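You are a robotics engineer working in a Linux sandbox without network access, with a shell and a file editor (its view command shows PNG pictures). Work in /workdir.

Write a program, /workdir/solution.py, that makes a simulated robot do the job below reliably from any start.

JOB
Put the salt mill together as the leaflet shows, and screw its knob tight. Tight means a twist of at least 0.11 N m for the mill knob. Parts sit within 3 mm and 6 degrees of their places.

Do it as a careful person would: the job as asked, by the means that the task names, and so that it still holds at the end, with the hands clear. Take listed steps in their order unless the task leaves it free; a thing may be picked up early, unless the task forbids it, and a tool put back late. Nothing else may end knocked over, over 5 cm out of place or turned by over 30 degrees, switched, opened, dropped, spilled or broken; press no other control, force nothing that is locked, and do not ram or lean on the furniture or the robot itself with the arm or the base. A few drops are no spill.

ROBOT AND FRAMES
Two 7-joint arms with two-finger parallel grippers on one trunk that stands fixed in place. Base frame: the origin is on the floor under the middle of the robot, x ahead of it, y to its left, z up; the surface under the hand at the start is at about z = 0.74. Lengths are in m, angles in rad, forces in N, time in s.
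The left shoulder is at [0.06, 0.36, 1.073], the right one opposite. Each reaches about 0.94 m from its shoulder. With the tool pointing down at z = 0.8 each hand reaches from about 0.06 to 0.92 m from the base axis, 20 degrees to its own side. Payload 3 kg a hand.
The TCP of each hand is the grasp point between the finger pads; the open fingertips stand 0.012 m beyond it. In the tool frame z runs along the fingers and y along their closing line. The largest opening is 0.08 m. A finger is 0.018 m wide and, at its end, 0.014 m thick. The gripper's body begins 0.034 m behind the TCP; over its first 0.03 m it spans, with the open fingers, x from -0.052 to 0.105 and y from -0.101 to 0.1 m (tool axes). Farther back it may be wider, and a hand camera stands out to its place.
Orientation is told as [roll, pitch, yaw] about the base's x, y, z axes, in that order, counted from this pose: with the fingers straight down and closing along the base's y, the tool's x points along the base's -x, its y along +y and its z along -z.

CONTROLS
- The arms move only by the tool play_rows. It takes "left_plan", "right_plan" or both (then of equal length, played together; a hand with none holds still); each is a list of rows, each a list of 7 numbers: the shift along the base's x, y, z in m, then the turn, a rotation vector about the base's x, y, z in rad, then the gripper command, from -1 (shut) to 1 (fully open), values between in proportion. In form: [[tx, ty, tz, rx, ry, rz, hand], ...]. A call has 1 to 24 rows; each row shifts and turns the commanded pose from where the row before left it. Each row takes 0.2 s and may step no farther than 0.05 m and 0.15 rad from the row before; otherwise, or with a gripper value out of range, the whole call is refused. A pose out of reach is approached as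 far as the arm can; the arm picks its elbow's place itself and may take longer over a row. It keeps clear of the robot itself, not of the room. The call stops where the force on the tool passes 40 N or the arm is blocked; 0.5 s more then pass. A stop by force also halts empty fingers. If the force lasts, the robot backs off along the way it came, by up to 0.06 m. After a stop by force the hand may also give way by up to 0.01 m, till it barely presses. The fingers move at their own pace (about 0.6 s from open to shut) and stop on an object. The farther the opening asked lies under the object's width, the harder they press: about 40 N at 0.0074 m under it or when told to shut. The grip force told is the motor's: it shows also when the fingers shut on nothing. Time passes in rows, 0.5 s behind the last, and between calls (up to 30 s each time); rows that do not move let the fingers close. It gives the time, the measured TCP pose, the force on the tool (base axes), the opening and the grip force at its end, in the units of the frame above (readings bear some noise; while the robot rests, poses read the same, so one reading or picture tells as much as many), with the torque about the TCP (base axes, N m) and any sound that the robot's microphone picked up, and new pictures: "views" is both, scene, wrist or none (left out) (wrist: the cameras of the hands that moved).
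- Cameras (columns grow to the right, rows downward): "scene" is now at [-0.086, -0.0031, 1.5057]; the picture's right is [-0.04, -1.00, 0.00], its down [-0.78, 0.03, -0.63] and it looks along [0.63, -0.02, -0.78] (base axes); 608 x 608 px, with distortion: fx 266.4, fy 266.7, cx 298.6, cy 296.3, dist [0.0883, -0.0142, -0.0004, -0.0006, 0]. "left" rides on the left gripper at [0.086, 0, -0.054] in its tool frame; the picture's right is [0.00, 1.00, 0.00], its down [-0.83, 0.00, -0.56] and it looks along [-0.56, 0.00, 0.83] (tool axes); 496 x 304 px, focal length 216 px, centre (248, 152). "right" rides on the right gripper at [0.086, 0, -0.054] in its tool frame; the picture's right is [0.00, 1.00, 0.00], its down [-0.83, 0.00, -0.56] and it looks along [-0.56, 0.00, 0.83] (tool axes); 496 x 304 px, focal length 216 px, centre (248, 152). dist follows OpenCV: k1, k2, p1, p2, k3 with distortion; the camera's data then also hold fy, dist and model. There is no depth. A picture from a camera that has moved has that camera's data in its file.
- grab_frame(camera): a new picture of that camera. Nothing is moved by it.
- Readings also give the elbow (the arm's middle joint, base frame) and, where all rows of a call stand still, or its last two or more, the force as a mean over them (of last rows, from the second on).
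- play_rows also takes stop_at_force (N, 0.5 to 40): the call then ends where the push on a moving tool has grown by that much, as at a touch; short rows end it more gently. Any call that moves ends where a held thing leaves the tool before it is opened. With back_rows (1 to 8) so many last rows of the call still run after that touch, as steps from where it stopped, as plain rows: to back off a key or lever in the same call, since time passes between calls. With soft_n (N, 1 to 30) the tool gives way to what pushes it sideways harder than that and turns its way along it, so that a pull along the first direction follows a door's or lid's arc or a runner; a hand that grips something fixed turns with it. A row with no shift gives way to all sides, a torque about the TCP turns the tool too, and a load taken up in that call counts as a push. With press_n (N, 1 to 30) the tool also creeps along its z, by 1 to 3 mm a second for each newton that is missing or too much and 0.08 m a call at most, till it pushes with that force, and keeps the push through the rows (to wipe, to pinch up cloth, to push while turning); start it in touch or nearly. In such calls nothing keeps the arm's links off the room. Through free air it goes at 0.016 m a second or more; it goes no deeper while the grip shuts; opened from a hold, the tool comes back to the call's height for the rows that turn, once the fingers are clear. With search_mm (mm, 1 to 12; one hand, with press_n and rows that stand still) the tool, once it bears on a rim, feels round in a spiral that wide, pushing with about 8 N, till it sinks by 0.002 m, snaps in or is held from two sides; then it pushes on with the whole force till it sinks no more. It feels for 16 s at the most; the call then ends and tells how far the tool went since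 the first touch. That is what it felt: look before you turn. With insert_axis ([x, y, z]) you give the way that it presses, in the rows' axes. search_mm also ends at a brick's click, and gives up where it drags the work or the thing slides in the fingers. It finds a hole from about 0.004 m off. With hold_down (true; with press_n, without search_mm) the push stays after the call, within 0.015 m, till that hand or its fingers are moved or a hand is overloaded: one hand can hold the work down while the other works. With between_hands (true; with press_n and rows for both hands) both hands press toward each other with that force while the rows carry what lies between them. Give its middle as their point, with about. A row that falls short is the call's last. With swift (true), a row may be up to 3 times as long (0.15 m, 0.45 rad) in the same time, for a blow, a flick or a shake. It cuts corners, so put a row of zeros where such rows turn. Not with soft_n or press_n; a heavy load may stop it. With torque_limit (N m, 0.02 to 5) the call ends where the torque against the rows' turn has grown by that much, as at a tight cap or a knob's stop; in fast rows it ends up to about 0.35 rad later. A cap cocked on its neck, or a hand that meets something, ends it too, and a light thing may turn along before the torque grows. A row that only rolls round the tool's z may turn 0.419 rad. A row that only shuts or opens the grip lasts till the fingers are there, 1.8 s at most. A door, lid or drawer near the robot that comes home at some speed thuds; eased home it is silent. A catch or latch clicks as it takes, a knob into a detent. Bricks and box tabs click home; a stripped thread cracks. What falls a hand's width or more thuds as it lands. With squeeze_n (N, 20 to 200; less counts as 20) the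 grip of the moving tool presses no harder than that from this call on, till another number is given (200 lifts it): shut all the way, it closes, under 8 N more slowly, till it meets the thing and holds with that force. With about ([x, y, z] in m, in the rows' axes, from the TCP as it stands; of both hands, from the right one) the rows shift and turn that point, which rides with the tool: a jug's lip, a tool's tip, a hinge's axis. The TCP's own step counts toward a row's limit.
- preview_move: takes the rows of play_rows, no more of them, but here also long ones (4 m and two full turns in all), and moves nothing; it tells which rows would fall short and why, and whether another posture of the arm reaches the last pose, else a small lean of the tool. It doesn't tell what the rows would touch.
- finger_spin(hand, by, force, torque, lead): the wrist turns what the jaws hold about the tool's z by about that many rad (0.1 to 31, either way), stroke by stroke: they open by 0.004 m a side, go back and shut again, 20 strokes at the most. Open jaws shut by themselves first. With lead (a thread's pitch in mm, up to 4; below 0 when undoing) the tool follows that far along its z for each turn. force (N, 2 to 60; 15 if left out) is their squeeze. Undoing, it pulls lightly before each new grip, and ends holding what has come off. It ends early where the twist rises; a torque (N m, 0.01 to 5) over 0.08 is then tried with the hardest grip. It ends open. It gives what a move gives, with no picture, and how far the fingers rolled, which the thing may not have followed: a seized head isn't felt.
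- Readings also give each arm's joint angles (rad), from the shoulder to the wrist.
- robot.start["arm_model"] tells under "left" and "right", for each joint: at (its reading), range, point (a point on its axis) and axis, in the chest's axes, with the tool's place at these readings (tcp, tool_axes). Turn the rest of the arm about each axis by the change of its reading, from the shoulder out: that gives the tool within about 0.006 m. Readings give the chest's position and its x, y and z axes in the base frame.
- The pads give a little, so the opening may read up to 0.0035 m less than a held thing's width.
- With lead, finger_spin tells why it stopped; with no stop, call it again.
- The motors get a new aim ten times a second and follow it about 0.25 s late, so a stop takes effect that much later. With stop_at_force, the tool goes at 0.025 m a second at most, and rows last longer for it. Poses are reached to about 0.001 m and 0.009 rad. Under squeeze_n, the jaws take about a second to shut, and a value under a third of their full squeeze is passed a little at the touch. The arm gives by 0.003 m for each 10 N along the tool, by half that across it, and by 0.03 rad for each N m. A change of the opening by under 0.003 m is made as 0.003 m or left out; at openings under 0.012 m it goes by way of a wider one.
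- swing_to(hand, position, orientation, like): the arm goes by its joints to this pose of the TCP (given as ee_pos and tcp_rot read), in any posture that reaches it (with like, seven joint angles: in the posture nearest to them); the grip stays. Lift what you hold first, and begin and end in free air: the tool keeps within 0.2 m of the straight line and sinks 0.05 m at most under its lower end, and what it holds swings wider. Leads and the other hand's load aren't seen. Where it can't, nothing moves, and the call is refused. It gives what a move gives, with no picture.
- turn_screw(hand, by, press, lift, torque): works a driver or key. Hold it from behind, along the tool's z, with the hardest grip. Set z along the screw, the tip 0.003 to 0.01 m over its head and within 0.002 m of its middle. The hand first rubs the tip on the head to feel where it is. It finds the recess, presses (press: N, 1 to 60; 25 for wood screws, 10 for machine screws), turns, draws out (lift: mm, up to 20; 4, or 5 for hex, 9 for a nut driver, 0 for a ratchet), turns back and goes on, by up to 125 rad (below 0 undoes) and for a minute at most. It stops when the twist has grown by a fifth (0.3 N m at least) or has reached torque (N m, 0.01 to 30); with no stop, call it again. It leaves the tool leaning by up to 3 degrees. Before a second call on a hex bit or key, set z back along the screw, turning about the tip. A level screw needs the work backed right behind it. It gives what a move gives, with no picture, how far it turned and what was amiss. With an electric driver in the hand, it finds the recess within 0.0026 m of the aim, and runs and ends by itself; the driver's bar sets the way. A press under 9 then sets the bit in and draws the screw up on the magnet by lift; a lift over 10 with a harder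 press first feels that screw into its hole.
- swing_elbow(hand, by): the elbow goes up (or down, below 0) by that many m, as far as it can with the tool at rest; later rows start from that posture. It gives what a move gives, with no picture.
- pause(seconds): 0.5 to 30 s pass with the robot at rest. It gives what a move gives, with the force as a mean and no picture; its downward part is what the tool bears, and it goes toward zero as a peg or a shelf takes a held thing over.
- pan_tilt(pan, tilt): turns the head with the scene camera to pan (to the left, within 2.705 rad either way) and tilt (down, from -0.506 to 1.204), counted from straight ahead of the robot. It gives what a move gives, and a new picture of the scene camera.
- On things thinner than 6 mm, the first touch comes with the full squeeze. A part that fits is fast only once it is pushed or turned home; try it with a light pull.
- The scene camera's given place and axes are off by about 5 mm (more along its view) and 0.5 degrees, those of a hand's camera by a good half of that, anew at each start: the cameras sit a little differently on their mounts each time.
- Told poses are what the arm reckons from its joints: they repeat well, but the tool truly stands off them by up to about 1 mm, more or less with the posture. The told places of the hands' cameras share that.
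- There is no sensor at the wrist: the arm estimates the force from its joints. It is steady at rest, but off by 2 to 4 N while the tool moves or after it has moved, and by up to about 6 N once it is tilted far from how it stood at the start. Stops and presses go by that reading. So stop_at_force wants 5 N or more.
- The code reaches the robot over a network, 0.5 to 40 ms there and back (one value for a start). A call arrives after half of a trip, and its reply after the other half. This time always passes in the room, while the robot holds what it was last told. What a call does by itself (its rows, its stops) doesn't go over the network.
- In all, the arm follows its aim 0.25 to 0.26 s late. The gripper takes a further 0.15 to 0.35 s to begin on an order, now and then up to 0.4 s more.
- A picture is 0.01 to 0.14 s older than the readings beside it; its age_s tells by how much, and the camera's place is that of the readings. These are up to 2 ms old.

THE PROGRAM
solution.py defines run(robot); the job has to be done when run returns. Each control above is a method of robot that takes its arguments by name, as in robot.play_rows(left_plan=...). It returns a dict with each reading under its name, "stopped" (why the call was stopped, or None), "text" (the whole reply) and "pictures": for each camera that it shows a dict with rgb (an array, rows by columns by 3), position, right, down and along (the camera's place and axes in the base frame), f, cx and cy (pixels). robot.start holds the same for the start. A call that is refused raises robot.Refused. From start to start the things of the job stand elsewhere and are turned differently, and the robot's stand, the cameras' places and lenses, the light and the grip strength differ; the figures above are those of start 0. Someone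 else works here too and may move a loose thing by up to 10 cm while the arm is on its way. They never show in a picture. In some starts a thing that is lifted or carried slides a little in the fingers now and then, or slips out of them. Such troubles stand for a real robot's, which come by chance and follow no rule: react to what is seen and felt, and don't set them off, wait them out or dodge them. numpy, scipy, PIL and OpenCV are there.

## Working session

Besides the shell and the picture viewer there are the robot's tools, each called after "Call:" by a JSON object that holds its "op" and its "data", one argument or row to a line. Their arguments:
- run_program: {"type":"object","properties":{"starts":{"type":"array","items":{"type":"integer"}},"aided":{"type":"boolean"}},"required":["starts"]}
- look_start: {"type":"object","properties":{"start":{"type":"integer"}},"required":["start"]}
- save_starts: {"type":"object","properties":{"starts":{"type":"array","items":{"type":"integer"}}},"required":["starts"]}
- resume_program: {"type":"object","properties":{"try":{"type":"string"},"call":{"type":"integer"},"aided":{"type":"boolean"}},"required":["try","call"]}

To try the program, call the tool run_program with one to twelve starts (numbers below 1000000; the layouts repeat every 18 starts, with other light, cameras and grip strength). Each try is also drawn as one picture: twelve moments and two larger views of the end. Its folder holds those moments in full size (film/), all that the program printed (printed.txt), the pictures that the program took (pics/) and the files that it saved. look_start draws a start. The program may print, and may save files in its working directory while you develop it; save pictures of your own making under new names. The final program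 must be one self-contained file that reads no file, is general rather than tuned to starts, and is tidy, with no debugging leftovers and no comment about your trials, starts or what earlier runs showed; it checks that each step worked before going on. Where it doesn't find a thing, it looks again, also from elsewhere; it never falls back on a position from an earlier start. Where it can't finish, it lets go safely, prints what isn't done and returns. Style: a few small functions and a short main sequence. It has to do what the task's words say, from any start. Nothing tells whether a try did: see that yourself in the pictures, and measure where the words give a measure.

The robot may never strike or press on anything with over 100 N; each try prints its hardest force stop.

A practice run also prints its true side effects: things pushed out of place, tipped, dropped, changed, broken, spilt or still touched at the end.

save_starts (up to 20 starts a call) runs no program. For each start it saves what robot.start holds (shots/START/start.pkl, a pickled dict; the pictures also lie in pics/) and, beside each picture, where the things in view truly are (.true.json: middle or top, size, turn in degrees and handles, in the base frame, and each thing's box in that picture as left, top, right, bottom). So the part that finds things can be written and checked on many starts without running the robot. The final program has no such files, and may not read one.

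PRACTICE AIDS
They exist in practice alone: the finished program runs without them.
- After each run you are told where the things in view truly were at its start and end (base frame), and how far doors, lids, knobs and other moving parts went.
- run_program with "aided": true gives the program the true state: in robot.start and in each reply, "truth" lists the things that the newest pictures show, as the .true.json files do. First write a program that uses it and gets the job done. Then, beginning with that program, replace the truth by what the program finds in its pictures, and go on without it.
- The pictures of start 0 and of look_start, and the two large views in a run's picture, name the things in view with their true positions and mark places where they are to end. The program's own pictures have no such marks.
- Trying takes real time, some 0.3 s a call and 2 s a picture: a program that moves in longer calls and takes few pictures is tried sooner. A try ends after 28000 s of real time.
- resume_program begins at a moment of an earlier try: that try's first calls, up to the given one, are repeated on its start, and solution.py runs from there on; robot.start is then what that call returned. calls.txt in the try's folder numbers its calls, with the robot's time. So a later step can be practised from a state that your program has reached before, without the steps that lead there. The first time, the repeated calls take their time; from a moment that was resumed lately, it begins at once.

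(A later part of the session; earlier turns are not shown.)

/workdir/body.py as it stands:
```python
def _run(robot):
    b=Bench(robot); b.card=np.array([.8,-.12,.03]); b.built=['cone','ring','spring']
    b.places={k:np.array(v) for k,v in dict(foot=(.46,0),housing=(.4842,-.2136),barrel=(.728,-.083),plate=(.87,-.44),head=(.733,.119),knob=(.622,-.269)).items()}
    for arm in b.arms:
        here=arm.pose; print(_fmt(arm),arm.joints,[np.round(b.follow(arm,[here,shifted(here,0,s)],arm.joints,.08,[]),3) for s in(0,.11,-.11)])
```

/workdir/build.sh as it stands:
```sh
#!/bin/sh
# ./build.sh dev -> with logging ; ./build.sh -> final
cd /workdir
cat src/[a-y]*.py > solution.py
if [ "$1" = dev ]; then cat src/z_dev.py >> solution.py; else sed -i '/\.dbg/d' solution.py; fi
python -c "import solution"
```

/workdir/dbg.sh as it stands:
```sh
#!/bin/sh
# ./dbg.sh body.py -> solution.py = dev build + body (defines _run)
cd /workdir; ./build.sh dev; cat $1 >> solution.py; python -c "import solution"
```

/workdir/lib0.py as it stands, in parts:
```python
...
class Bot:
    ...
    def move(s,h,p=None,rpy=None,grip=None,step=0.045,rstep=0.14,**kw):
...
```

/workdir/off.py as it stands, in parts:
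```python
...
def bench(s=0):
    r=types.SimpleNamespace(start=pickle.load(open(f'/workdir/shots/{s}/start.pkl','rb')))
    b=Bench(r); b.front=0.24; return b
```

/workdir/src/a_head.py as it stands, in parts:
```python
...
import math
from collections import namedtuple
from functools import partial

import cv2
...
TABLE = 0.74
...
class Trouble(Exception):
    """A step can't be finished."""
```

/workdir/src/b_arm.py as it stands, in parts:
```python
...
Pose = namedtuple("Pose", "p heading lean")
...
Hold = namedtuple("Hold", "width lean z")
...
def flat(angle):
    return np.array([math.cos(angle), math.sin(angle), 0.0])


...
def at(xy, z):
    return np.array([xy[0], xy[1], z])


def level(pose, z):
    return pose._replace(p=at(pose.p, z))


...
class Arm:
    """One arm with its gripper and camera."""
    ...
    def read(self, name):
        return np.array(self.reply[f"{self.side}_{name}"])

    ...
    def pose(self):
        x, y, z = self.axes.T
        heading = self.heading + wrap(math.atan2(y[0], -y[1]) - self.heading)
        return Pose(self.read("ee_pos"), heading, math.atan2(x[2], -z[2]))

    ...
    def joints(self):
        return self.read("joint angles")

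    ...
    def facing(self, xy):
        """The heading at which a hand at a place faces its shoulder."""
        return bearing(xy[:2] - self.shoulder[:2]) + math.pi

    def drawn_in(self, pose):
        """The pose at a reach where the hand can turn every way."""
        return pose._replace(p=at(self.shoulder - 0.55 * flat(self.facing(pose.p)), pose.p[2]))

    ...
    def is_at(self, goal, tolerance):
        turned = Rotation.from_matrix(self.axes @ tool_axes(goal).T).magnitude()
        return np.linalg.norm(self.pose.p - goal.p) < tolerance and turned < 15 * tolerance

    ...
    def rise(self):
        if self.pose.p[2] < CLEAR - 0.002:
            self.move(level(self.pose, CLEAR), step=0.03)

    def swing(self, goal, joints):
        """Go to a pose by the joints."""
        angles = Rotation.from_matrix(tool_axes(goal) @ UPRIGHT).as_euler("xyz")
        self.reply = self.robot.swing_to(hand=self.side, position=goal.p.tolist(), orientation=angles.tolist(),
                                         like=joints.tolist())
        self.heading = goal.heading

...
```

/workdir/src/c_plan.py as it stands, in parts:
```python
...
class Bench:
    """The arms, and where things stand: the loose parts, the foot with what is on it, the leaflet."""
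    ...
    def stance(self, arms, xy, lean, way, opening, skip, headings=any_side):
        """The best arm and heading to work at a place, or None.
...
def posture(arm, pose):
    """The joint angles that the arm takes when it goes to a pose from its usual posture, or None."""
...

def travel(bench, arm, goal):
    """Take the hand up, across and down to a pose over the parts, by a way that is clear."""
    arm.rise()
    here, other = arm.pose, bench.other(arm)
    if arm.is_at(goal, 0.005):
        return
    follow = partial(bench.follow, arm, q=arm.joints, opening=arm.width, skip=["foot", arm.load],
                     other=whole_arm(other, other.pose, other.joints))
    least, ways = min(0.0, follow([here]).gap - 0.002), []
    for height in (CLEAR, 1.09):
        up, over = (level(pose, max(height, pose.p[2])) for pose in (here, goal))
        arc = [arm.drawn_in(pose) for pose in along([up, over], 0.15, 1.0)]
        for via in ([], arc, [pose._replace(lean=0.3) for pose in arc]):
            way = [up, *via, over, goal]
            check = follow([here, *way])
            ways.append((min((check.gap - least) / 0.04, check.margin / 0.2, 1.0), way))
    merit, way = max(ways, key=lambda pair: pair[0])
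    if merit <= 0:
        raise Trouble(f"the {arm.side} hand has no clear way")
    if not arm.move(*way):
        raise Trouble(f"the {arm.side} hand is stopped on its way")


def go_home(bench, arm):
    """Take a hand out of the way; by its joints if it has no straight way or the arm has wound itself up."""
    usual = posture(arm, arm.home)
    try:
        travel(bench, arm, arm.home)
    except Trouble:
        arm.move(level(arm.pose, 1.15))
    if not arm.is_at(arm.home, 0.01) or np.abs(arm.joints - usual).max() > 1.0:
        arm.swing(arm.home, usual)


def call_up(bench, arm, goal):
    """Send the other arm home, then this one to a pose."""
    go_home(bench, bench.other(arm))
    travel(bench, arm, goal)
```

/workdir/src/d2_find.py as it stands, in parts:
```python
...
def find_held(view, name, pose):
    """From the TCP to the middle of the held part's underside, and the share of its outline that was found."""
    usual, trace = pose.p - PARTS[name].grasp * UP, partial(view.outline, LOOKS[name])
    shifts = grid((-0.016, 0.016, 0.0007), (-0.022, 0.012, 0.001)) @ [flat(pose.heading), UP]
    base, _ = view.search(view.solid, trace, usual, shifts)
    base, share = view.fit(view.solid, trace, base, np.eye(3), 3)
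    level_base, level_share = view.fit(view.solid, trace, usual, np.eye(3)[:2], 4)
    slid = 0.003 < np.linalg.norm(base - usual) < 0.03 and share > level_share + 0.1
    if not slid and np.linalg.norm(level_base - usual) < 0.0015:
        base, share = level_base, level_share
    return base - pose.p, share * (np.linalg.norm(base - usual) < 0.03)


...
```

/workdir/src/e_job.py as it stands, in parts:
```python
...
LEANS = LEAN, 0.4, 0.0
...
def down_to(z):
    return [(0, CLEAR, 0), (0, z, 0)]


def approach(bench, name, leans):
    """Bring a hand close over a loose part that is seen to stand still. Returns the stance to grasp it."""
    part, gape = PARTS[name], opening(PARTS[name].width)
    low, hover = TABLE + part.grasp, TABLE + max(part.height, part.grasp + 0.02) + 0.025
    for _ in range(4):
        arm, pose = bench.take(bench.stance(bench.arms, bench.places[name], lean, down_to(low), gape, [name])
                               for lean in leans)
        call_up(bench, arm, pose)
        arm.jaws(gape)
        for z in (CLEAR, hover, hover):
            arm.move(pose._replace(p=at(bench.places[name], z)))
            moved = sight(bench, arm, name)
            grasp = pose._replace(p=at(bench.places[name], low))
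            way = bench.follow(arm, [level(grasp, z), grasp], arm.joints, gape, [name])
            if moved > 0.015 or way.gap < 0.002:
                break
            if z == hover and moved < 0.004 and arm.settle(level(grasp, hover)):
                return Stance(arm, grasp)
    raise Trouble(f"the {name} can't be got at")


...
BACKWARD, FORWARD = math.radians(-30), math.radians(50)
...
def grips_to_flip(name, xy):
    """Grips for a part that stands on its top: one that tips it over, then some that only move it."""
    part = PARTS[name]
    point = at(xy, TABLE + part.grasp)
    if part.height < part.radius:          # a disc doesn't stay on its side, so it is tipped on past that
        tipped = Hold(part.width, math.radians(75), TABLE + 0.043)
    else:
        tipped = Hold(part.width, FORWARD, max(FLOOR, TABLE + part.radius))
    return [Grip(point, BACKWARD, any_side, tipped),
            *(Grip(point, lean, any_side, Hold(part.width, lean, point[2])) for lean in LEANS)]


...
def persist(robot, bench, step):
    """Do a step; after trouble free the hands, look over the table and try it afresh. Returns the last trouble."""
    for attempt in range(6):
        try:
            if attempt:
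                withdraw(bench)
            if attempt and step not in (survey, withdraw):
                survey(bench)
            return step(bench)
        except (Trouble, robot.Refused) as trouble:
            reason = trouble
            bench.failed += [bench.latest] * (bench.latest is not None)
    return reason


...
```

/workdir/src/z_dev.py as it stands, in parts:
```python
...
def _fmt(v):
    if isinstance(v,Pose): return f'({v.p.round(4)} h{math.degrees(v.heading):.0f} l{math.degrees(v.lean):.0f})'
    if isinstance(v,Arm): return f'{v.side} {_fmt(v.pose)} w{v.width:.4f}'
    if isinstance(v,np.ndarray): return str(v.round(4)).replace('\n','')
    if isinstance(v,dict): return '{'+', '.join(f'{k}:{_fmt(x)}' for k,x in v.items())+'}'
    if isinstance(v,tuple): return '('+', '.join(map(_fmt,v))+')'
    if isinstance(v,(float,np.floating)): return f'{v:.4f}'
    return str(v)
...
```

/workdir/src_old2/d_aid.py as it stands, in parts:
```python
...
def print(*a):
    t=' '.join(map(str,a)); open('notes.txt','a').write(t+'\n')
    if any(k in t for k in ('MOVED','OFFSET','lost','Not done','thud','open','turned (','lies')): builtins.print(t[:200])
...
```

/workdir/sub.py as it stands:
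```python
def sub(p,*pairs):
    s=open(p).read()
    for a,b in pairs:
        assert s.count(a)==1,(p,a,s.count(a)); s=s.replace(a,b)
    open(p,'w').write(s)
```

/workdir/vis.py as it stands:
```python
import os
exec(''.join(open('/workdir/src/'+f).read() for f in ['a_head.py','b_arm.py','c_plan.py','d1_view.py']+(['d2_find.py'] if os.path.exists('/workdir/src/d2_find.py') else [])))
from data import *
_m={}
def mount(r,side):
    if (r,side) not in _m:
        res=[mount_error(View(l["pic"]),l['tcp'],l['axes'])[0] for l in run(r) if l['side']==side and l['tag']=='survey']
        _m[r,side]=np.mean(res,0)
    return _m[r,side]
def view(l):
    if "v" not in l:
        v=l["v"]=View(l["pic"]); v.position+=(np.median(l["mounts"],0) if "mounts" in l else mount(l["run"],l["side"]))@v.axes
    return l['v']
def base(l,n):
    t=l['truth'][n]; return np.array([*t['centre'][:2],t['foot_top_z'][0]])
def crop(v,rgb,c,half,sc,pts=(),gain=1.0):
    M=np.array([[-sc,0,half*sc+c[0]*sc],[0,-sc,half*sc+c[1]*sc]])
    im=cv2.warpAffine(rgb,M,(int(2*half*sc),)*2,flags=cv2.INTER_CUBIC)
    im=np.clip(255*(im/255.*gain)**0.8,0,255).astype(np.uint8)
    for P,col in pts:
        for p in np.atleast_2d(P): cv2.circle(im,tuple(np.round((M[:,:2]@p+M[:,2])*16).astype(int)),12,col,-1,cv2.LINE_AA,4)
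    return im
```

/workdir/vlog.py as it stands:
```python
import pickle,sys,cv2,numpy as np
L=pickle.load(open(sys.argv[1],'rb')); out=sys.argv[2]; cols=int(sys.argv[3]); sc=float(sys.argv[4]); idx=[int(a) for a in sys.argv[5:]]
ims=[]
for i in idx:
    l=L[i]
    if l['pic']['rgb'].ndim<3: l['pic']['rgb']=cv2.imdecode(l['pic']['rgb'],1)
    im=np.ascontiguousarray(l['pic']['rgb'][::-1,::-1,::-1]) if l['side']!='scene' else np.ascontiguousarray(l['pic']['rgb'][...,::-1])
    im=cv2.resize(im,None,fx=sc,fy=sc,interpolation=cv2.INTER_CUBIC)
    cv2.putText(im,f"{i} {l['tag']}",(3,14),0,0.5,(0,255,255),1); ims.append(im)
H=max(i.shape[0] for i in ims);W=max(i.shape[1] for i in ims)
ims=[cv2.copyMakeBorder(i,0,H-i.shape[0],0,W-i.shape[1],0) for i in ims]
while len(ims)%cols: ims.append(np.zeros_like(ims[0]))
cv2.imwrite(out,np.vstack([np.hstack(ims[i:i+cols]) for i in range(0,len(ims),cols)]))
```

```bash
cd /workdir && grep -h "SLID" runs/*/notes.txt | grep -v "knob" | cut -c1-120 | head -30; grep -h "SWING" runs/03*/notes.txt | cut -c1-150 | sort | uniq | head -30; tail -22 runs/039_start116/calls.txt | cut -c1-330; python t_inv2.py 5 200 039_start117:83,93,103,110,117 2>&1 | tail -3; cat t_inv2.py
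```

```text
94s [9] SLID? cone ([-0.0003  0.0021 -0.0155], 0.6528)
96s [10] SLID? cone ([-0.0004  0.0022 -0.0141], 0.6742)
508s [57] SLID? head ([-0.002  -0.0011 -0.0161], 0.6502)
510s [58] SLID? head ([-0.0023 -0.001  -0.0165], 0.6509)
223s [27] SLID? spring ([ 0.0002  0.0003 -0.0206], 0.6931)
225s [28] SLID? spring ([ 0.0001  0.0005 -0.0202], 0.6641)
611s [63] SLID? head ([ 0.0006  0.0024 -0.0163], 0.5547)
613s [64] SLID? head ([ 0.0007  0.0028 -0.0146], 0.5577)
227s [22] SLID? ring ([ 0.0004 -0.0006 -0.0239], 0.5601)
229s [23] SLID? ring ([ 0.0001 -0.0006 -0.0237], 0.5645)
280s [28] SLID? spring ([ 0.0003  0.0005 -0.0208], 0.6607)
403s [24] SLID? ring ([ 0.0001  0.0003 -0.0235], 0.5497)
405s [25] SLID? ring ([ 0.0001  0.0006 -0.0236], 0.5246)
719s [56] SLID? plate ([-0.0021 -0.0001 -0.0223], 0.6625)
721s [57] SLID? plate ([-0.0023 -0.0003 -0.0224], 0.5896)
1066s SWING left [0.33 0.62 1.1 ] [-0.53 -0.58 -0.21  2.54 -0.12  1.16  0.04] [-0.54 -0.57 -0.2   2.54 -0.12  1.17  0.04] []
1084s SWING left [0.33 0.62 1.1 ] [-0.54 -0.57 -0.2   2.54 -0.12  1.17  0.04] [-0.55 -0.57 -0.19  2.54 -0.11  1.17  0.03] []
1089s SWING right [ 0.33 -0.62  1.1 ] [-0.63 -0.56 -0.12  2.54 -0.07  1.17 -0.01] [-0.64 -0.56 -0.11  2.54 -0.07  1.16 -0.01] []
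1101s SWING left [0.33 0.62 1.1 ] [-0.54 -0.58 -0.2   2.54 -0.12  1.16  0.04] [-0.55 -0.57 -0.2   2.54 -0.12  1.17  0.03] []
1105s SWING right [ 0.33 -0.62  1.1 ] []
1170s SWING left [0.33 0.62 1.1 ] [-0.54 -0.58 -0.2   2.54 -0.12  1.16  0.04] [-0.55 -0.57 -0.19  2.54 -0.11  1.17  0.03] []
120s SWING left [0.33 0.62 1.1 ] [-0.63 -0.86 -0.17  2.91 -0.17  0.56  0.04] [-0.63 -0.86 -0.16  2.91 -0.16  0.56  0.04] []
1229s SWING left [0.33 0.62 1.1 ] [-0.53 -0.57 -0.21  2.54 -0.12  1.17  0.04] [-0.54 -0.57 -0.2   2.54 -0.12  1.17  0.04] []
1239s SWING right [ 0.33 -0.62  1.1 ] []
124s SWING left [0.33 0.62 1.1 ] [-0.58 -0.57 -0.17  2.54 -0.1   1.16  0.02] [-0.58 -0.57 -0.16  2.54 -0.09  1.16  0.02] []
1251s SWING left [0.33 0.62 1.1 ] [-0.55 -0.58 -0.2   2.54 -0.12  1.17  0.04] [-0.55 -0.57 -0.19  2.54 -0.11  1.17  0.03] []
1252s SWING left [0.33 0.62 1.1 ] [-0.53 -0.57 -0.21  2.54 -0.12  1.17  0.04] [-0.55 -0.57 -0.2   2.54 -0.12  1.17  0.03] []
1331s SWING left [0.33 0.62 1.1 ] [-0.55 -0.57 -0.2   2.54 -0.12  1.17  0.03] [-0.55 -0.57 -0.19  2.54 -0.11  1.17  0.03] []
1388s SWING left [0.33 0.62 1.1 ] [-0.53 -0.57 -0.21  2.54 -0.12  1.17  0.04] [-0.54 -0.57 -0.2   2.54 -0.12  1.17  0.04] []
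1407s SWING left [0.33 0.62 1.1 ] [-0.54 -0.57 -0.2   2.54 -0.12  1.17  0.04] [-0.55 -0.57 -0.2   2.54 -0.12  1.17  0.03] []
143s SWING left [0.33 0.62 1.1 ] []
1573s SWING left [0.33 0.62 1.1 ] [-0.54 -0.57 -0.2   2.54 -0.12  1.16  0.04] [-0.55 -0.57 -0.2   2.54 -0.12  1.17  0.03] []
237s SWING left [0.33 0.62 1.1 ] [-0.58 -0.57 -0.17  2.54 -0.1   1.16  0.02] [-0.58 -0.57 -0.16  2.54 -0.09  1.16  0.02] []
258s SWING left [0.33 0.62 1.1 ] [-0.55 -0.57 -0.19  2.54 -0.11  1.17  0.04] [-0.55 -0.57 -0.19  2.54 -0.11  1.17  0.03] []
352s SWING left [0.33 0.62 1.1 ] [-0.58 -0.57 -0.17  2.54 -0.1   1.16  0.02] [-0.58 -0.57 -0.16  2.54 -0.09  1.16  0.02] []
363s SWING left [0.33 0.62 1.1 ] [-0.6  -0.57 -0.15  2.54 -0.09  1.17  0.01] [-0.61 -0.57 -0.14  2.54 -0.08  1.16  0.01] []
412s SWING left [0.33 0.62 1.1 ] [-0.6  -0.57 -0.15  2.54 -0.09  1.16  0.01] [-0.61 -0.57 -0.14  2.54 -0.08  1.16  0.01] []
439s SWING right [ 0.33 -0.62  1.1 ] [-0.64 -0.56 -0.11  2.54 -0.07  1.16 -0.  ] [-0.65 -0.56 -0.1   2.54 -0.06  1.16 -0.01] []
453s SWING left [0.33 0.62 1.1 ] [-0.58 -0.57 -0.17  2.54 -0.1   1.17  0.02] [-0.58 -0.57 -0.16  2.54 -0.09  1.16  0.02] []
463s SWING left [0.33 0.62 1.1 ] [-0.6  -0.57 -0.15  2.54 -0.09  1.16  0.01] [-0.61 -0.57 -0.14  2.54 -0.08  1.16  0.01] []
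473s SWING left [0.33 0.62 1.1 ] [-0.54 -0.57 -0.2   2.54 -0.12  1.17  0.04] [-0.54 -0.57 -0.2   2.54 -0.12  1.17  0.03] []
475s SWING left [0.33 0.62 1.1 ] [-0.47 -0.02 -0.28  2.02 -0.04  1.94 -0.04] [-0.64 -0.02 -0.11  2.02 -0.04  1.94 -0.04] []
541s SWING right [ 0.33 -0.62  1.1 ] []
542s SWING right [ 0.33 -0.62  1.1 ] [-0.64 -0.56 -0.11  2.54 -0.07  1.16 -0.01] [-0.66 -0.56 -0.1   2.54 -0.06  1.16 -0.02] []
547s SWING left [0.33 0.62 1.1 ] [-0.57 -0.57 -0.17  2.54 -0.1   1.17  0.02] [-0.58 -0.57 -0.16  2.54 -0.09  1.16  0.02] []
758 1131.6 s play_rows
759 1132.3 s play_rows
760 1133.0 s play_rows
761 1133.7 s play_rows
762 1134.9 s play_rows
763 1135.7 s play_rows
764 1136.6 s play_rows
765 1137.6 s pause
766 1137.6 s grab_frame
767 1138.8 s play_rows
768 1139.8 s pause
769 1139.8 s grab_frame
770 1140.9 s play_rows
771 1141.7 s play_rows
772 1142.4 s play_rows
773 1143.2 s play_rows
774 1143.9 s play_rows
775 1144.9 s play_rows
776 1145.6 s play_rows
777 1146.3 s play_rows
778 1147.2 s play_rows
779 1151.7 s play_rows
    r,idx=a.split(':'); r=[x for x in RUNS if x.startswith(r.split('_')[0]) and x.endswith('start'+r.split('_')[1])][0]
                          ~~~~~~~~~~~~~~~~~~~~~~~~~~~~~~~~~~~~~~~~~~~~~~~~~~~~~~~~~~~~~~~~~~~~~~~~~~~~~~~~~~~~~~~~~~^^^
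IndexError: list index out of range
from vis import *
import sys
ims=[];lab=[]
for a in sys.argv[3:]:
    r,idx=a.split(':'); r=[x for x in RUNS if x.startswith(r.split('_')[0]) and x.endswith('start'+r.split('_')[1])][0]
    for i in map(int,idx.split(',')):
        l=run(r)[i]; n=l['name']; v=view(l); t=l['truth'][n]
        xy=t['centre'][:2] if n in l['seen'] else l['tcp'][:2]
        c=at(xy,TABLE+PARTS[n].height*.7); half=max(PARTS[n].radius*1.5,.02)*v.f/((c-v.position)@v.axes[2])
        ims.append(crop(v,l['pic']['rgb'],v.project(c),half,int(sys.argv[2])/2/half,[],1.3)); lab.append(f"{a.split(':')[0]}:{i} {n} t{t['tilt']} l{math.degrees(l['lean']):.0f}")
tile('/tmp/a.png',ims,int(sys.argv[1]),lab)
```

```bash
cd /workdir && python vlog.py runs/039_start117/log.pkl /tmp/a.png 3 0.8 83 93 103 110 117 124; grep -n "carry head\|put_aside" runs/039_start117/notes.txt | tail -24 | cut -c1-200
```

```text
40:259s      [11] put_aside  -> None left ([0.5398 0.1807 0.9852] h69 l50) w0.0410 | [0.381, 0.0] z0.74 t0 y38.0
55:312s    [15] put_aside  -> None left ([0.54   0.1802 0.9844] h220 l45) w0.0410 | [0.381, 0.0] z0.74 t0 y38.0
172:709s     [62] put_aside  -> None right ([ 0.5393 -0.1804  0.986 ] h155 l75) w0.0675 | [0.379, 0.002] z0.74 t0 y41.0
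183:761s      [65] put_aside  -> None right ([ 0.5409 -0.1805  0.9843] h336 l75) w0.0654 | [0.379, 0.002] z0.74 t0 y41.0
216:893s     [76] put_aside  -> None left ([0.539  0.1801 0.9847] h220 l75) w0.0731 | [0.379, 0.002] z0.74 t0 y41.0
217:893s    [76] carry head -> [ 0.744   0.616  -0.2588]  | [0.556, 0.173] z0.74 t180 y9.0
228:956s      [79] put_aside  -> None right ([ 0.5397 -0.1496  0.9855] h234 l75) w0.0696 | [0.379, 0.002] z0.74 t0 y41.0
229:956s     [79] carry head -> [-0.5679 -0.7807  0.2608]  | [0.502, -0.19] z0.74 t180 y-63.0
238:1018s      [82] put_aside  -> None left ([0.5403 0.1798 0.9857] h129 l75) w0.0698 | [0.379, 0.002] z0.74 t0 y41.0
239:1018s     [82] carry head -> [-0.6122  0.7465  0.2608]  | [0.487, 0.226] z0.74 t180 y11.0
254:1116s      [89] put_aside  -> None right ([ 0.5403 -0.1501  0.9856] h234 l75) w0.0701 | [0.379, 0.002] z0.74 t0 y41.0
255:1116s     [89] carry head -> [-0.5685 -0.7818  0.2559]  | [0.517, -0.189] z0.74 t180 y-57.0
264:1178s      [92] put_aside  -> None left ([0.5402 0.1796 0.9861] h10 l75) w0.0696 | [0.379, 0.002] z0.74 t0 y41.0
265:1178s     [92] carry head -> [0.9519 0.1608 0.2608]  | [0.605, 0.188] z0.74 t180 y-121.0
281:1284s      [99] put_aside  -> None left ([0.5393 0.1799 0.9854] h10 l75) w0.0739 | [0.379, 0.002] z0.74 t0 y41.0
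282:1284s     [99] carry head -> [0.952  0.1604 0.2608]  | [0.577, 0.211] z0.74 t180 y-149.0
291:1356s      [102] put_aside  -> None left ([0.5401 0.1798 0.9851] h9 l75) w0.0696 | [0.379, 0.002] z0.74 t0 y41.0
292:1356s     [102] carry head -> [0.9542 0.155  0.2559]  | [0.625, 0.169] z0.74 t180 y109.0
307:1458s      [109] put_aside  -> None left ([0.5391 0.1804 0.9857] h9 l75) w0.0733 | [0.379, 0.002] z0.74 t0 y41.0
308:1458s     [109] carry head -> [0.9542 0.1548 0.2559]  | [0.606, 0.171] z0.74 t180 y18.0
323:1553s      [116] put_aside  -> None left ([0.5411 0.1797 0.9845] h9 l75) w0.0730 | [0.379, 0.002] z0.74 t0 y41.0
324:1553s     [116] carry head -> [0.9539 0.1552 0.2569]  | [0.602, 0.167] z0.74 t180 y-24.0
339:1648s      [123] put_aside  -> None left ([0.5394 0.1788 0.9851] h10 l75) w0.0733 | [0.379, 0.002] z0.74 t0 y41.0
340:1648s     [123] carry head -> [0.9528 0.1635 0.2559]  | [0.601, 0.174] z0.736 t169 y-68.0
```

```bash
cd /workdir && grep -n "carry head\|carry plate\|put_aside" runs/039_start116/notes.txt runs/039_start118/notes.txt | tail -34 | cut -c1-190; awk -F's ' '$1>=1160 && $1<=1180' runs/039_start117/notes.txt | cut -c1-200; cat vis.py | head -40
```

```text
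runs/039_start116/notes.txt:11:68s   [5] put_aside  -> None left ([0.4    0.0599 0.9849] h214 l0) w0.0219 | [0.399, 0.06] z0.74 t0 y-137.0
runs/039_start116/notes.txt:19:126s     [7] put_aside  -> None left ([0.5399 0.2395 0.9848] h181 l50) w0.0412 | [0.399, 0.06] z0.74 t0 y-137.0
runs/039_start116/notes.txt:25:166s     [8] put_aside  -> None left ([0.5393 0.2406 0.9853] h16 l-30) w0.0412 | [0.399, 0.06] z0.74 t0 y-137.0
runs/039_start116/notes.txt:43:279s      [15] put_aside  -> None left ([0.5394 0.2402 0.9854] h31 l50) w0.0414 | [0.399, 0.06] z0.74 t0 y-137.0
runs/039_start116/notes.txt:49:319s      [16] put_aside  -> None left ([0.5399 0.24   0.985 ] h31 l50) w0.0410 | [0.399, 0.06] z0.74 t0 y-137.0
runs/039_start116/notes.txt:143:654s     [50] put_aside  -> None right ([ 0.5987 -0.1801  0.9852] h123 l75) w0.0644 | [0.398, 0.059] z0.74 t0 y-131.0
runs/039_start116/notes.txt:144:654s    [50] carry plate -> [ 0.5314 -0.8084 -0.253 ]  | [0.594, -0.174] z0.749 t105 y1.0
runs/039_start116/notes.txt:154:711s      [53] put_aside  -> None left ([0.5601 0.2108 0.9847] h133 l75) w0.0678 | [0.398, 0.059] z0.74 t0 y-131.0
runs/039_start116/notes.txt:155:711s     [53] carry plate -> [-0.6613  0.703   0.2617]  | [0.581, 0.207] z0.74 t0 y-173.0
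runs/039_start116/notes.txt:187:828s     [64] put_aside  -> None left ([0.56   0.2106 0.9845] h223 l75) w0.0733 | [0.398, 0.059] z0.74 t0 y-131.0
runs/039_start116/notes.txt:188:828s    [64] carry head -> [ 0.7033  0.664  -0.254 ]  | [0.579, 0.223] z0.74 t180 y23.0
runs/039_start116/notes.txt:198:881s      [67] put_aside  -> None left ([0.5603 0.2104 0.9852] h133 l75) w0.0732 | [0.398, 0.059] z0.74 t0 y-131.0
runs/039_start116/notes.txt:199:881s     [67] carry head -> [-0.6609  0.7051  0.2569]  | [0.546, 0.214] z0.729 t90 y59.0
runs/039_start116/notes.txt:205:933s      [69] put_aside  -> None right ([ 0.5399 -0.1802  0.9863] h155 l50) w0.0692 | [0.398, 0.059] z0.74 t0 y-131.0
runs/039_start116/notes.txt:206:933s     [69] carry head -> [-0.159   0.069   0.9849]  | [0.541, -0.181] z0.74 t0 y-3.0
runs/039_start116/notes.txt:235:1029s     [78] put_aside  -> None right ([ 0.539  -0.1805  0.9851] h215 l50) w0.0409 | [0.398, 0.059] z0.74 t0 y-131.0
runs/039_start116/notes.txt:241:1074s      [79] put_aside  -> None left ([0.5613 0.2105 0.9835] h118 l50) w0.0395 | [0.398, 0.059] z0.74 t0 y-131.0
runs/039_start118/notes.txt:11:67s   [5] put_aside  -> None left ([0.4001 0.03   0.9848] h225 l0) w0.0221 | [0.4, 0.028] z0.74 t0 y2.0
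runs/039_start118/notes.txt:19:126s     [7] put_aside  -> None left ([0.4995 0.2395 0.9856] h149 l50) w0.0410 | [0.4, 0.028] z0.74 t0 y2.0
runs/039_start118/notes.txt:26:175s     [8] put_aside  -> None right ([ 0.4597 -0.1805  0.9851] h144 l50) w0.0410 | [0.4, 0.028] z0.74 t0 y2.0
runs/039_start118/notes.txt:36:227s      [10] put_aside  -> None left ([0.4993 0.2404 0.9852] h119 l50) w0.0413 | [0.4, 0.028] z0.74 t0 y2.0
runs/039_start118/notes.txt:43:276s      [12] put_aside  -> None left ([0.4996 0.2404 0.9851] h135 l50) w0.0406 | [0.4, 0.028] z0.74 t0 y2.0
runs/039_start118/notes.txt:140:625s     [46] put_aside  -> None right ([ 0.5197 -0.1499  0.985 ] h219 l75) w0.0682 | [0.4, 0.028] z0.74 t0 y1.0
runs/039_start118/notes.txt:141:625s    [46] carry plate -> [ 0.7504  0.6102 -0.254 ]  | [0.544, -0.139] z0.74 t180 y-115.0
runs/039_start118/notes.txt:151:674s      [49] put_aside  -> None right ([ 0.5195 -0.15    0.9853] h219 l75) w0.0643 | [0.4, 0.028] z0.74 t0 y1.0
runs/039_start118/notes.txt:152:674s     [49] carry plate -> [-0.7501 -0.6093  0.2569]  | [0.54, -0.134] z0.74 t0 y112.0
runs/039_start118/notes.txt:223:916s     [73] put_aside  -> None right ([ 0.5399 -0.1796  0.9846] h216 l50) w0.0410 | [0.4, 0.028] z0.74 t0 y1.0
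runs/039_start118/notes.txt:259:1090s [87] TROUBLE in [('put_on', 'knob'), ('set_upright', 'knob'), ('carry', 'knob'), ('put_aside', '')] Trouble('the right hand is stopped on its way')
1178s      [92] put_aside  -> None left ([0.5402 0.1796 0.9861] h10 l75) w0.0696 | [0.379, 0.002] z0.74 t0 y41.0
1178s     [92] carry head -> [0.9519 0.1608 0.2608]  | [0.605, 0.188] z0.74 t180 y-121.0
import os
exec(''.join(open('/workdir/src/'+f).read() for f in ['a_head.py','b_arm.py','c_plan.py','d1_view.py']+(['d2_find.py'] if os.path.exists('/workdir/src/d2_find.py') else [])))
from data import *
_m={}
def mount(r,side):
    if (r,side) not in _m:
        res=[mount_error(View(l["pic"]),l['tcp'],l['axes'])[0] for l in run(r) if l['side']==side and l['tag']=='survey']
        _m[r,side]=np.mean(res,0)
    return _m[r,side]
def view(l):
    if "v" not in l:
        v=l["v"]=View(l["pic"]); v.position+=(np.median(l["mounts"],0) if "mounts" in l else mount(l["run"],l["side"]))@v.axes
    return l['v']
def base(l,n):
    t=l['truth'][n]; return np.array([*t['centre'][:2],t['foot_top_z'][0]])
def crop(v,rgb,c,half,sc,pts=(),gain=1.0):
    M=np.array([[-sc,0,half*sc+c[0]*sc],[0,-sc,half*sc+c[1]*sc]])
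    im=cv2.warpAffine(rgb,M,(int(2*half*sc),)*2,flags=cv2.INTER_CUBIC)
    im=np.clip(255*(im/255.*gain)**0.8,0,255).astype(np.uint8)
    for P,col in pts:
        for p in np.atleast_2d(P): cv2.circle(im,tuple(np.round((M[:,:2]@p+M[:,2])*16).astype(int)),12,col,-1,cv2.LINE_AA,4)
    return im
```

```bash
cd /workdir && cat sub.py off.py && python - <<'EOF'
from sub import sub
sub('src/c_plan.py',
('''def travel(bench, arm, goal):
    """Take the hand up, across and down to a pose over the parts, by a way that is clear."""
    arm.rise()
    here, other = arm.pose, bench.other(arm)
    if arm.is_at(goal, 0.005):
        return
''','''def go_over(bench, arm, goal):
    """Take the hand up, across and down to a pose over the parts, if a way is clear. Returns whether it got there."""
    arm.rise()
    here, other = arm.pose, bench.other(arm)
    if arm.is_at(goal, 0.005):
        return True
'''),
('''    if merit <= 0:
        raise Trouble(f"the {arm.side} hand has no clear way")
    if not arm.move(*way):
        raise Trouble(f"the {arm.side} hand is stopped on its way")
''','''    if merit > 0 and not arm.move(*way):
        raise Trouble(f"the {arm.side} hand is stopped on its way")
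    return merit > 0
'''),
('''    usual = posture(arm, arm.home)
    try:
        travel(bench, arm, arm.home)
    except Trouble:
        arm.move(level(arm.pose, 1.15))
    if not arm.is_at(arm.home, 0.01) or np.abs(arm.joints - usual).max() > 1.0:
        arm.swing(arm.home, usual)
''','''    usual = posture(arm, arm.home)
    with suppress(Trouble):
        go_over(bench, arm, arm.home)
    for height in (1.15, 1.25):
        if not arm.is_at(arm.home, 0.01) or np.abs(arm.joints - usual).max() > 1.0:
            arm.move(level(arm.pose, height))
            with suppress(arm.robot.Refused):
                arm.swing(arm.home, usual)
    if math.dist(arm.pose.p[:2], arm.home.p[:2]) > 0.02:
        raise Trouble(f"the {arm.side} hand can't get out of the way")


def travel(bench, arm, goal):
    """Take a hand to a pose over the parts, by way of its home if need be."""
    if not go_over(bench, arm, goal):
        go_home(bench, arm)
        if not go_over(bench, arm, goal):
            raise Trouble(f"the {arm.side} hand has no clear way")
'''))
sub('src/a_head.py',('from collections import namedtuple\n','from collections import namedtuple\nfrom contextlib import suppress\n'))
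EOF
grep -n "114[0-9]s\|115[0-9]s" runs/039_start116/notes.txt | head -5 | cut -c1-200; grep -n "come_to_mill\|aim " runs/039_start116/notes.txt | tail -3 | cut -c1-220
```

```text
def sub(p,*pairs):
    s=open(p).read()
    for a,b in pairs:
        assert s.count(a)==1,(p,a,s.count(a)); s=s.replace(a,b)
    open(p,'w').write(s)
import pickle,glob,types
exec(''.join(open(f).read() for f in sorted(glob.glob('/workdir/src/[a-y]*.py'))))
def bench(s=0):
    r=types.SimpleNamespace(start=pickle.load(open(f'/workdir/shots/{s}/start.pkl','rb')))
    b=Bench(r); b.front=0.24; return b
280:1140s     [91] find_tip  -> [0.3994 0.0568]  | [0.399, 0.057] z0.74 t0 y-131.0
281:1140s     [91] find_held knob -> ([-0.0004  0.0005 -0.0133], 0.6151)  | [0.473, 0.053] z0.921 t0 y11.0
282:1140s [91] SLID? knob ([-0.0004  0.0005 -0.0133], 0.6151)
283:1140s     [91] aim  -> ([0.3996 0.0566 0.9163] h123 l45) left ([0.4727 0.0543 0.9379] h123 l45) w0.0236 | [0.473, 0.053] z0.921 t0 y11.0
284:1145s     play_rows ["stopped in row 2 (left hand): the force on the tool changed by as much as was asked; the commanded pose now lies on the row's line, as far along as the tool got"]
267:1120s     [87] aim  -> ([0.3995 0.0591 0.9168] h123 l45) left ([0.4726 0.0549 0.938 ] h123 l45) w0.0236 | [0.473, 0.054] z0.921 t0 y10.0
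275:1130s     [89] aim  -> ([0.3994 0.0588 0.9164] h123 l45) left ([0.4728 0.054  0.9382] h123 l45) w0.0236 | [0.473, 0.053] z0.921 t0 y11.0
283:1140s     [91] aim  -> ([0.3996 0.0566 0.9163] h123 l45) left ([0.4727 0.0543 0.9379] h123 l45) w0.0236 | [0.473, 0.053] z0.921 t0 y11.0
```

```bash
cd /workdir && cat > body_sw.py <<'EOF'
def _run(robot):
    b=Bench(robot); a=b.arms[0]; a.heading=a.home.heading; a.grip=-1
    u=posture(a,a.home); print(_fmt(a),a.joints,u.round(2)); print(_fmt(b.arms[1]),b.arms[1].joints,posture(b.arms[1],b.arms[1].home).round(2))
    for a in b.arms:
      u=posture(a,a.home)
      for z in (None,1.15,1.25):
        try:
            if z: a.move(level(a.pose,z))
            a.swing(a.home,u); print(a.side,'ok',z,a.joints,a.width); break
        except robot.Refused as e: print(a.side,z,e)
EOF
./dbg.sh body_sw.py
```

```text
(no output)
```

Call:
{"op": "resume_program", "data": {
  "try": "039_start116",
  "call": 779,
  "aided": true
}}

```text
start 116: the program ran to its end; ended at 1156 s after 6 calls; force stops 0; side effects: mill knob is still touched; picture: runs/040_start116/film.png
truly, at the start (base frame, m): mill foot middle [0.551, -0.178, 0.821], turned -143.0 degrees; grinding cone middle [0.662, -0.039, 0.749], turned -16.0 degrees; grinding ring middle [0.691, -0.103, 0.75], turned -37.0 degrees; mill spring middle [0.668, 0.188, 0.749], turned 59.0 degrees; mill housing middle [0.702, -0.421, 0.765], turned -5.0 degrees; clear barrel middle [0.59, 0.071, 0.77], turned 167.0 degrees; barrel plate middle [0.709, -0.222, 0.747], turned 106.0 degrees; mill head middle [0.523, -0.042, 0.753], turned 50.0 degrees; mill knob middle [0.573, -0.327, 0.749], turned -16.0 degrees; salt mill leaflet middle [0.909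, -0.126, 0.873], turned -96.0 degrees
truly, at the end (base frame, m): mill foot middle [0.399, 0.057, 0.821], turned -131.0 degrees; grinding cone middle [0.399, 0.056, 0.763], turned -129.0 degrees; grinding ring middle [0.399, 0.056, 0.764], turned -85.0 degrees; mill spring middle [0.4, 0.057, 0.782], turned 132.0 degrees; mill housing middle [0.399, 0.057, 0.779], turned 6.0 degrees; clear barrel middle [0.399, 0.057, 0.827], turned 164.0 degrees; barrel plate middle [0.399, 0.056, 0.858], turned -170.0 degrees; mill head middle [0.399, 0.056, 0.879], turned -5.0 degrees; mill knob middle [0.335, 0.623, 1.245], turned 113.0 degrees
left ([0.3299 0.6198 1.1   ] h220 l-0) w0.0236 [ 1.496  0.785 -2.403  2.515  0.518  1.299 -0.529] [-0.55 -0.57 -0.19  2.54 -0.11  1.17  0.03]
right ([ 0.3294 -0.6187  1.0994] h140 l0) w0.0798 [-1.29  -0.634  0.459  2.538  0.284  1.201 -0.318] [-0.66 -0.56 -0.1   2.54 -0.06  1.16 -0.02]
left None it found no way there; nothing moved
left 1.15 it found no way there; nothing moved
left 1.25 it found no way there; nothing moved
right ok None [-0.644 -0.565 -0.108  2.543 -0.066  1.159 -0.007] 0.0798
end 0 pictures {'cone': (0.754, 0), 'spring': (0.773, 0), 'knob': (1.226, 45)}
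```

```bash
cd /workdir && cat > body_sw.py <<'EOF'
def _run(robot):
    b=Bench(robot); a=b.arms[0]; a.heading=a.home.heading; a.grip=-1
    print(a.chain.low,a.chain.high)
    for r in (0.5,0.55):
        g=Pose(at(a.shoulder+r*flat(0.3*a.sign),1.15),math.pi+0.3*a.sign,0.0); u=posture(a,g); print(r,u.round(2))
    for mv in (0,1):
        for r in (0.55,0.5):
            g=Pose(at(a.shoulder+r*flat(0.3*a.sign),1.15),math.pi+0.3*a.sign,0.0); u=posture(a,g)
            try:
                if mv: a.move(g); print(a.joints)
                a.swing(g,u); print(a.side,'ok',mv,r,a.joints,a.width); return
            except robot.Refused as e: print(a.side,mv,r,e)
EOF
./dbg.sh body_sw.py
```

```text
(no output)
```

Call:
{"op": "resume_program", "data": {
  "try": "039_start116",
  "call": 779,
  "aided": true
}}

```text
start 116: the program ran to its end; ended at 1158 s after 4 calls; force stops 0; side effects: mill knob is still touched; picture: runs/041_start116/film.png
truly, at the start (base frame, m): mill foot middle [0.551, -0.178, 0.821], turned -143.0 degrees; grinding cone middle [0.662, -0.039, 0.749], turned -16.0 degrees; grinding ring middle [0.691, -0.103, 0.75], turned -37.0 degrees; mill spring middle [0.668, 0.188, 0.749], turned 59.0 degrees; mill housing middle [0.702, -0.421, 0.765], turned -5.0 degrees; clear barrel middle [0.59, 0.071, 0.77], turned 167.0 degrees; barrel plate middle [0.709, -0.222, 0.747], turned 106.0 degrees; mill head middle [0.523, -0.042, 0.753], turned 50.0 degrees; mill knob middle [0.573, -0.327, 0.749], turned -16.0 degrees; salt mill leaflet middle [0.909, -0.126, 0.873], turned -96.0 degrees
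truly, at the end (base frame, m): mill foot middle [0.399, 0.057, 0.821], turned -131.0 degrees; mill housing middle [0.399, 0.057, 0.779], turned 6.0 degrees; clear barrel middle [0.399, 0.057, 0.827], turned 164.0 degrees; barrel plate middle [0.399, 0.056, 0.858], turned -170.0 degrees; mill head middle [0.399, 0.056, 0.879], turned -5.0 degrees; mill knob middle [0.592, 0.525, 1.145], turned 91.0 degrees
[-2.86234 -1.72788 -2.86234  0.10472 -2.86234 -0.57596 -3.64774] [2.86234 1.72788 2.86234 3.03687 2.86234 3.12414 2.07694]
0.5 [-0.14 -0.19 -0.15  2.08 -0.03  1.25  0.02]
0.55 [-0.11 -0.04 -0.19  1.91 -0.01  1.27  0.01]
left 0 0.55 it found no way there; nothing moved
left 0 0.5 it found no way there; nothing moved
[ 1.262  0.405 -1.749  1.894  0.41   1.344 -0.297]
left ok 1 0.55 [-0.134 -0.033 -0.164  1.902 -0.002  1.274 -0.002] 0.0236
end 0 pictures {'knob': (1.127, 45)}
```

```bash
cd /workdir && python - <<'EOF'
from sub import sub
sub('src/c_plan.py',
('''    for height in (1.15, 1.25):
        if not arm.is_at(arm.home, 0.01) or np.abs(arm.joints - usual).max() > 1.0:
            arm.move(level(arm.pose, height))
''','''    raised = level(arm.pose, 1.15)
    for start in (raised, arm.drawn_in(raised)):
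        if not arm.is_at(arm.home, 0.01) or np.abs(arm.joints - usual).max() > 1.0:
            arm.move(start)
'''),
('''    if math.dist(arm.pose.p[:2], arm.home.p[:2]) > 0.02:
''','''    if not go_over(bench, arm, arm.home):
'''))
sub('src/e_job.py',
('''            if moved > 0.015 or way.gap < 0.002:
                break
''','''            if way.gap < 0.002:
                bench.failed.append(bench.latest)
            if way.gap < 0.002 or moved > 0.015:
                break
'''),
('''    if part.height < part.radius:          # a disc doesn't stay on its side, so it is tipped on past that
        tipped = Hold(part.width, math.radians(75), TABLE + 0.043)
''','''    if name == "plate":        # it doesn't stay on its side, so it is tipped on past that
        tipped = Hold(part.width, math.radians(75), TABLE + 0.043)
    elif name == "head":       # it is top-heavy, and stays on its side only if it is laid down flush
        tipped = Hold(part.width, BACKWARD + math.pi / 2, TABLE + part.radius - 0.003)
'''),
('for attempt in range(6):','for attempt in range(10):'))
sub('src/d2_find.py',
('''    slid = 0.003 < np.linalg.norm(base - usual) < 0.03 and share > level_share + 0.1
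''','''    slid = 0.003 < usual[2] - base[2] < 0.03 and share > level_share + 0.1
'''))
EOF
cat > body_sw.py <<'EOF'
def _run(robot):
    b=Bench(robot); a=b.arms[0]; a.heading=a.home.heading; a.grip=-1
    go_home(b,a); print(_fmt(a),a.joints)
EOF
./dbg.sh body_sw.py
```

```text
(no output)
```

Call:
{"op": "resume_program", "data": {
  "try": "039_start116",
  "call": 779,
  "aided": true
}}

```text
start 116: the program ran to its end; ended at 1156 s after 5 calls; force stops 0; side effects: mill knob is still touched; picture: runs/042_start116/film.png
truly, at the start (base frame, m): mill foot middle [0.551, -0.178, 0.821], turned -143.0 degrees; grinding cone middle [0.662, -0.039, 0.749], turned -16.0 degrees; grinding ring middle [0.691, -0.103, 0.75], turned -37.0 degrees; mill spring middle [0.668, 0.188, 0.749], turned 59.0 degrees; mill housing middle [0.702, -0.421, 0.765], turned -5.0 degrees; clear barrel middle [0.59, 0.071, 0.77], turned 167.0 degrees; barrel plate middle [0.709, -0.222, 0.747], turned 106.0 degrees; mill head middle [0.523, -0.042, 0.753], turned 50.0 degrees; mill knob middle [0.573, -0.327, 0.749], turned -16.0 degrees; salt mill leaflet middle [0.909, -0.126, 0.873], turned -96.0 degrees
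truly, at the end (base frame, m): mill foot middle [0.399, 0.057, 0.821], turned -131.0 degrees; mill housing middle [0.399, 0.057, 0.779], turned 6.0 degrees; clear barrel middle [0.399, 0.057, 0.827], turned 164.0 degrees; barrel plate middle [0.399, 0.056, 0.858], turned -170.0 degrees; mill head middle [0.399, 0.056, 0.879], turned -5.0 degrees; mill knob middle [0.335, 0.624, 1.095], turned 113.0 degrees
left ([0.3302 0.6201 1.1001] h220 l0) w0.0236 [ 1.482  0.789 -2.393  2.51   0.522  1.306 -0.532]
end 0 pictures {'knob': (1.077, 45)}
```

```bash
cd /workdir && python - <<'EOF'
s=open('src/c_plan.py').read()
a=s.index('def go_home'); b=s.index('def travel')
s=s[:a]+'''def unwind(arm):
    """High over the table, swing the arm to its usual posture: to its home, or else where it turns most freely."""
    raised = level(arm.pose, 1.15)
    free = arm.drawn_in(raised)
    for start, goal in ((raised, arm.home), (free, Pose(free.p, arm.facing(free.p), 0.0))):
        arm.move(start)
        with suppress(arm.robot.Refused):
            return arm.swing(goal, posture(arm, goal))


def go_home(bench, arm):
    """Take a hand out of the way; by its joints if it has no straight way or the arm has wound itself up."""
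    with suppress(Trouble):
        go_over(bench, arm, arm.home)
    if not arm.is_at(arm.home, 0.01) or np.abs(arm.joints - posture(arm, arm.home)).max() > 1.0:
        unwind(arm)
    if not go_over(bench, arm, arm.home):
        raise Trouble(f"the {arm.side} hand can't get out of the way")


'''+s[b:]
open('src/c_plan.py','w').write(s)
EOF
./dbg.sh body_sw.py; python - <<'EOF'
import sys; sys.path.insert(0,'/workdir')
from off import *
b=bench(0); b.places={'foot':np.array([0.45,0.0])}
for a in b.arms:
    print([posture(a,Pose(at(a.shoulder+0.55*flat(t),1.15),t+math.pi,0.)) is not None for t in np.arange(-1.6,1.7,0.4)])
for y in np.arange(0.7,-0.85,-0.15):
    row=''
    for x in np.arange(0.3,1.11,0.05):
        r=[b.stance(b.arms,np.array([x,y]),l,down_to(TABLE+.017),.05,['knob']) is not None for l in LEANS]
        row+=''.join('Lm0'[i] if k else '.' for i,k in enumerate(r))+' '
    print(f'{y:5.2f}',row)
EOF
```

```text
[True, True, True, True, True, True, True, True, True]
[True, True, True, True, True, True, True, True, True]
 0.70 Lm. Lm. Lm0 Lm0 Lm0 Lm0 Lm0 Lm0 Lm0 Lm0 Lm. L.. ... ... ... ... ... 
 0.55 Lm. Lm. Lm. Lm. Lm0 Lm0 Lm0 Lm0 Lm0 Lm0 Lm0 Lm. L.. ... ... ... ... 
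 0.40 L.. Lm. Lm. Lm. Lm. Lm0 Lm0 Lm0 Lm0 Lm0 Lm0 Lm0 Lm. ... ... ... ... 
 0.25 Lm0 Lm0 Lm0 Lm0 Lm0 Lm0 Lm0 Lm0 Lm0 Lm0 Lm0 Lm. Lm. ... ... ... ... 
 0.10 Lm0 Lm0 Lm0 Lm0 Lm0 Lm0 Lm0 Lm0 Lm0 Lm0 Lm0 Lm. ... ... ... ... ... 
-0.05 Lm0 Lm0 Lm0 L.. Lm0 Lm0 Lm0 Lm0 Lm0 Lm0 Lm. Lm. ... ... ... ... ... 
-0.20 Lm0 Lm0 Lm0 Lm0 Lm0 Lm0 Lm0 Lm0 Lm0 Lm0 Lm0 Lm. L.. ... ... ... ... 
-0.35 Lm. Lm. Lm0 Lm. Lm. Lm0 Lm0 Lm0 Lm0 Lm0 Lm0 Lm0 Lm. ... ... ... ... 
-0.50 L.. Lm. Lm. Lm. Lm. Lm0 Lm0 Lm0 Lm0 Lm0 Lm0 Lm. Lm. ... ... ... ... 
-0.65 Lm. Lm. Lm. Lm0 Lm0 Lm0 Lm0 Lm0 Lm0 Lm0 Lm. Lm. ... ... ... ... ... 
-0.80 Lm0 Lm0 Lm0 Lm0 Lm0 Lm0 Lm0 Lm0 Lm0 Lm. L.. ... ... ... ... ... ... 
```

Call:
{"op": "resume_program", "data": {
  "try": "039_start116",
  "call": 779,
  "aided": true
}}

```text
start 116: the program ran to its end; ended at 1156 s after 5 calls; force stops 0; side effects: mill knob is still touched; picture: runs/043_start116/film.png
truly, at the start (base frame, m): mill foot middle [0.551, -0.178, 0.821], turned -143.0 degrees; grinding cone middle [0.662, -0.039, 0.749], turned -16.0 degrees; grinding ring middle [0.691, -0.103, 0.75], turned -37.0 degrees; mill spring middle [0.668, 0.188, 0.749], turned 59.0 degrees; mill housing middle [0.702, -0.421, 0.765], turned -5.0 degrees; clear barrel middle [0.59, 0.071, 0.77], turned 167.0 degrees; barrel plate middle [0.709, -0.222, 0.747], turned 106.0 degrees; mill head middle [0.523, -0.042, 0.753], turned 50.0 degrees; mill knob middle [0.573, -0.327, 0.749], turned -16.0 degrees; salt mill leaflet middle [0.909, -0.126, 0.873], turned -96.0 degrees
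truly, at the end (base frame, m): mill foot middle [0.399, 0.057, 0.821], turned -131.0 degrees; mill housing middle [0.399, 0.057, 0.779], turned 6.0 degrees; clear barrel middle [0.399, 0.057, 0.827], turned 164.0 degrees; barrel plate middle [0.399, 0.056, 0.858], turned -170.0 degrees; mill head middle [0.399, 0.056, 0.879], turned -5.0 degrees; mill knob middle [0.334, 0.624, 1.094], turned 114.0 degrees
left ([0.3291 0.6208 1.0987] h220 l0) w0.0236 [ 1.478  0.789 -2.393  2.513  0.527  1.304 -0.532]
end 0 pictures {'knob': (1.075, 45)}
```

```bash
cd /workdir && python - <<'EOF'
from sub import sub
sub('src/b_arm.py',
('''        """Go to a pose by the joints."""
''','''        """Raise the elbow and go to a pose by the joints."""
        self.reply = self.robot.swing_elbow(hand=self.side, by=0.2)
'''))
EOF
cat > body_sw.py <<'EOF'
_sw=Arm.swing
def sw(a,g,q):
    try: _sw(a,g,q)
    except Exception as e: print('refused',e); raise
    finally: print(a.joints,a.reply['text'][:200])
Arm.swing=sw
def _run(robot):
    b=Bench(robot); a=b.arms[0]; a.heading=a.home.heading; a.grip=-1
    go_home(b,a); print(_fmt(a),a.joints)
    unwind(b.arms[1]);unwind(b.arms[1])
EOF
./dbg.sh body_sw.py
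```

```text
(no output)
```

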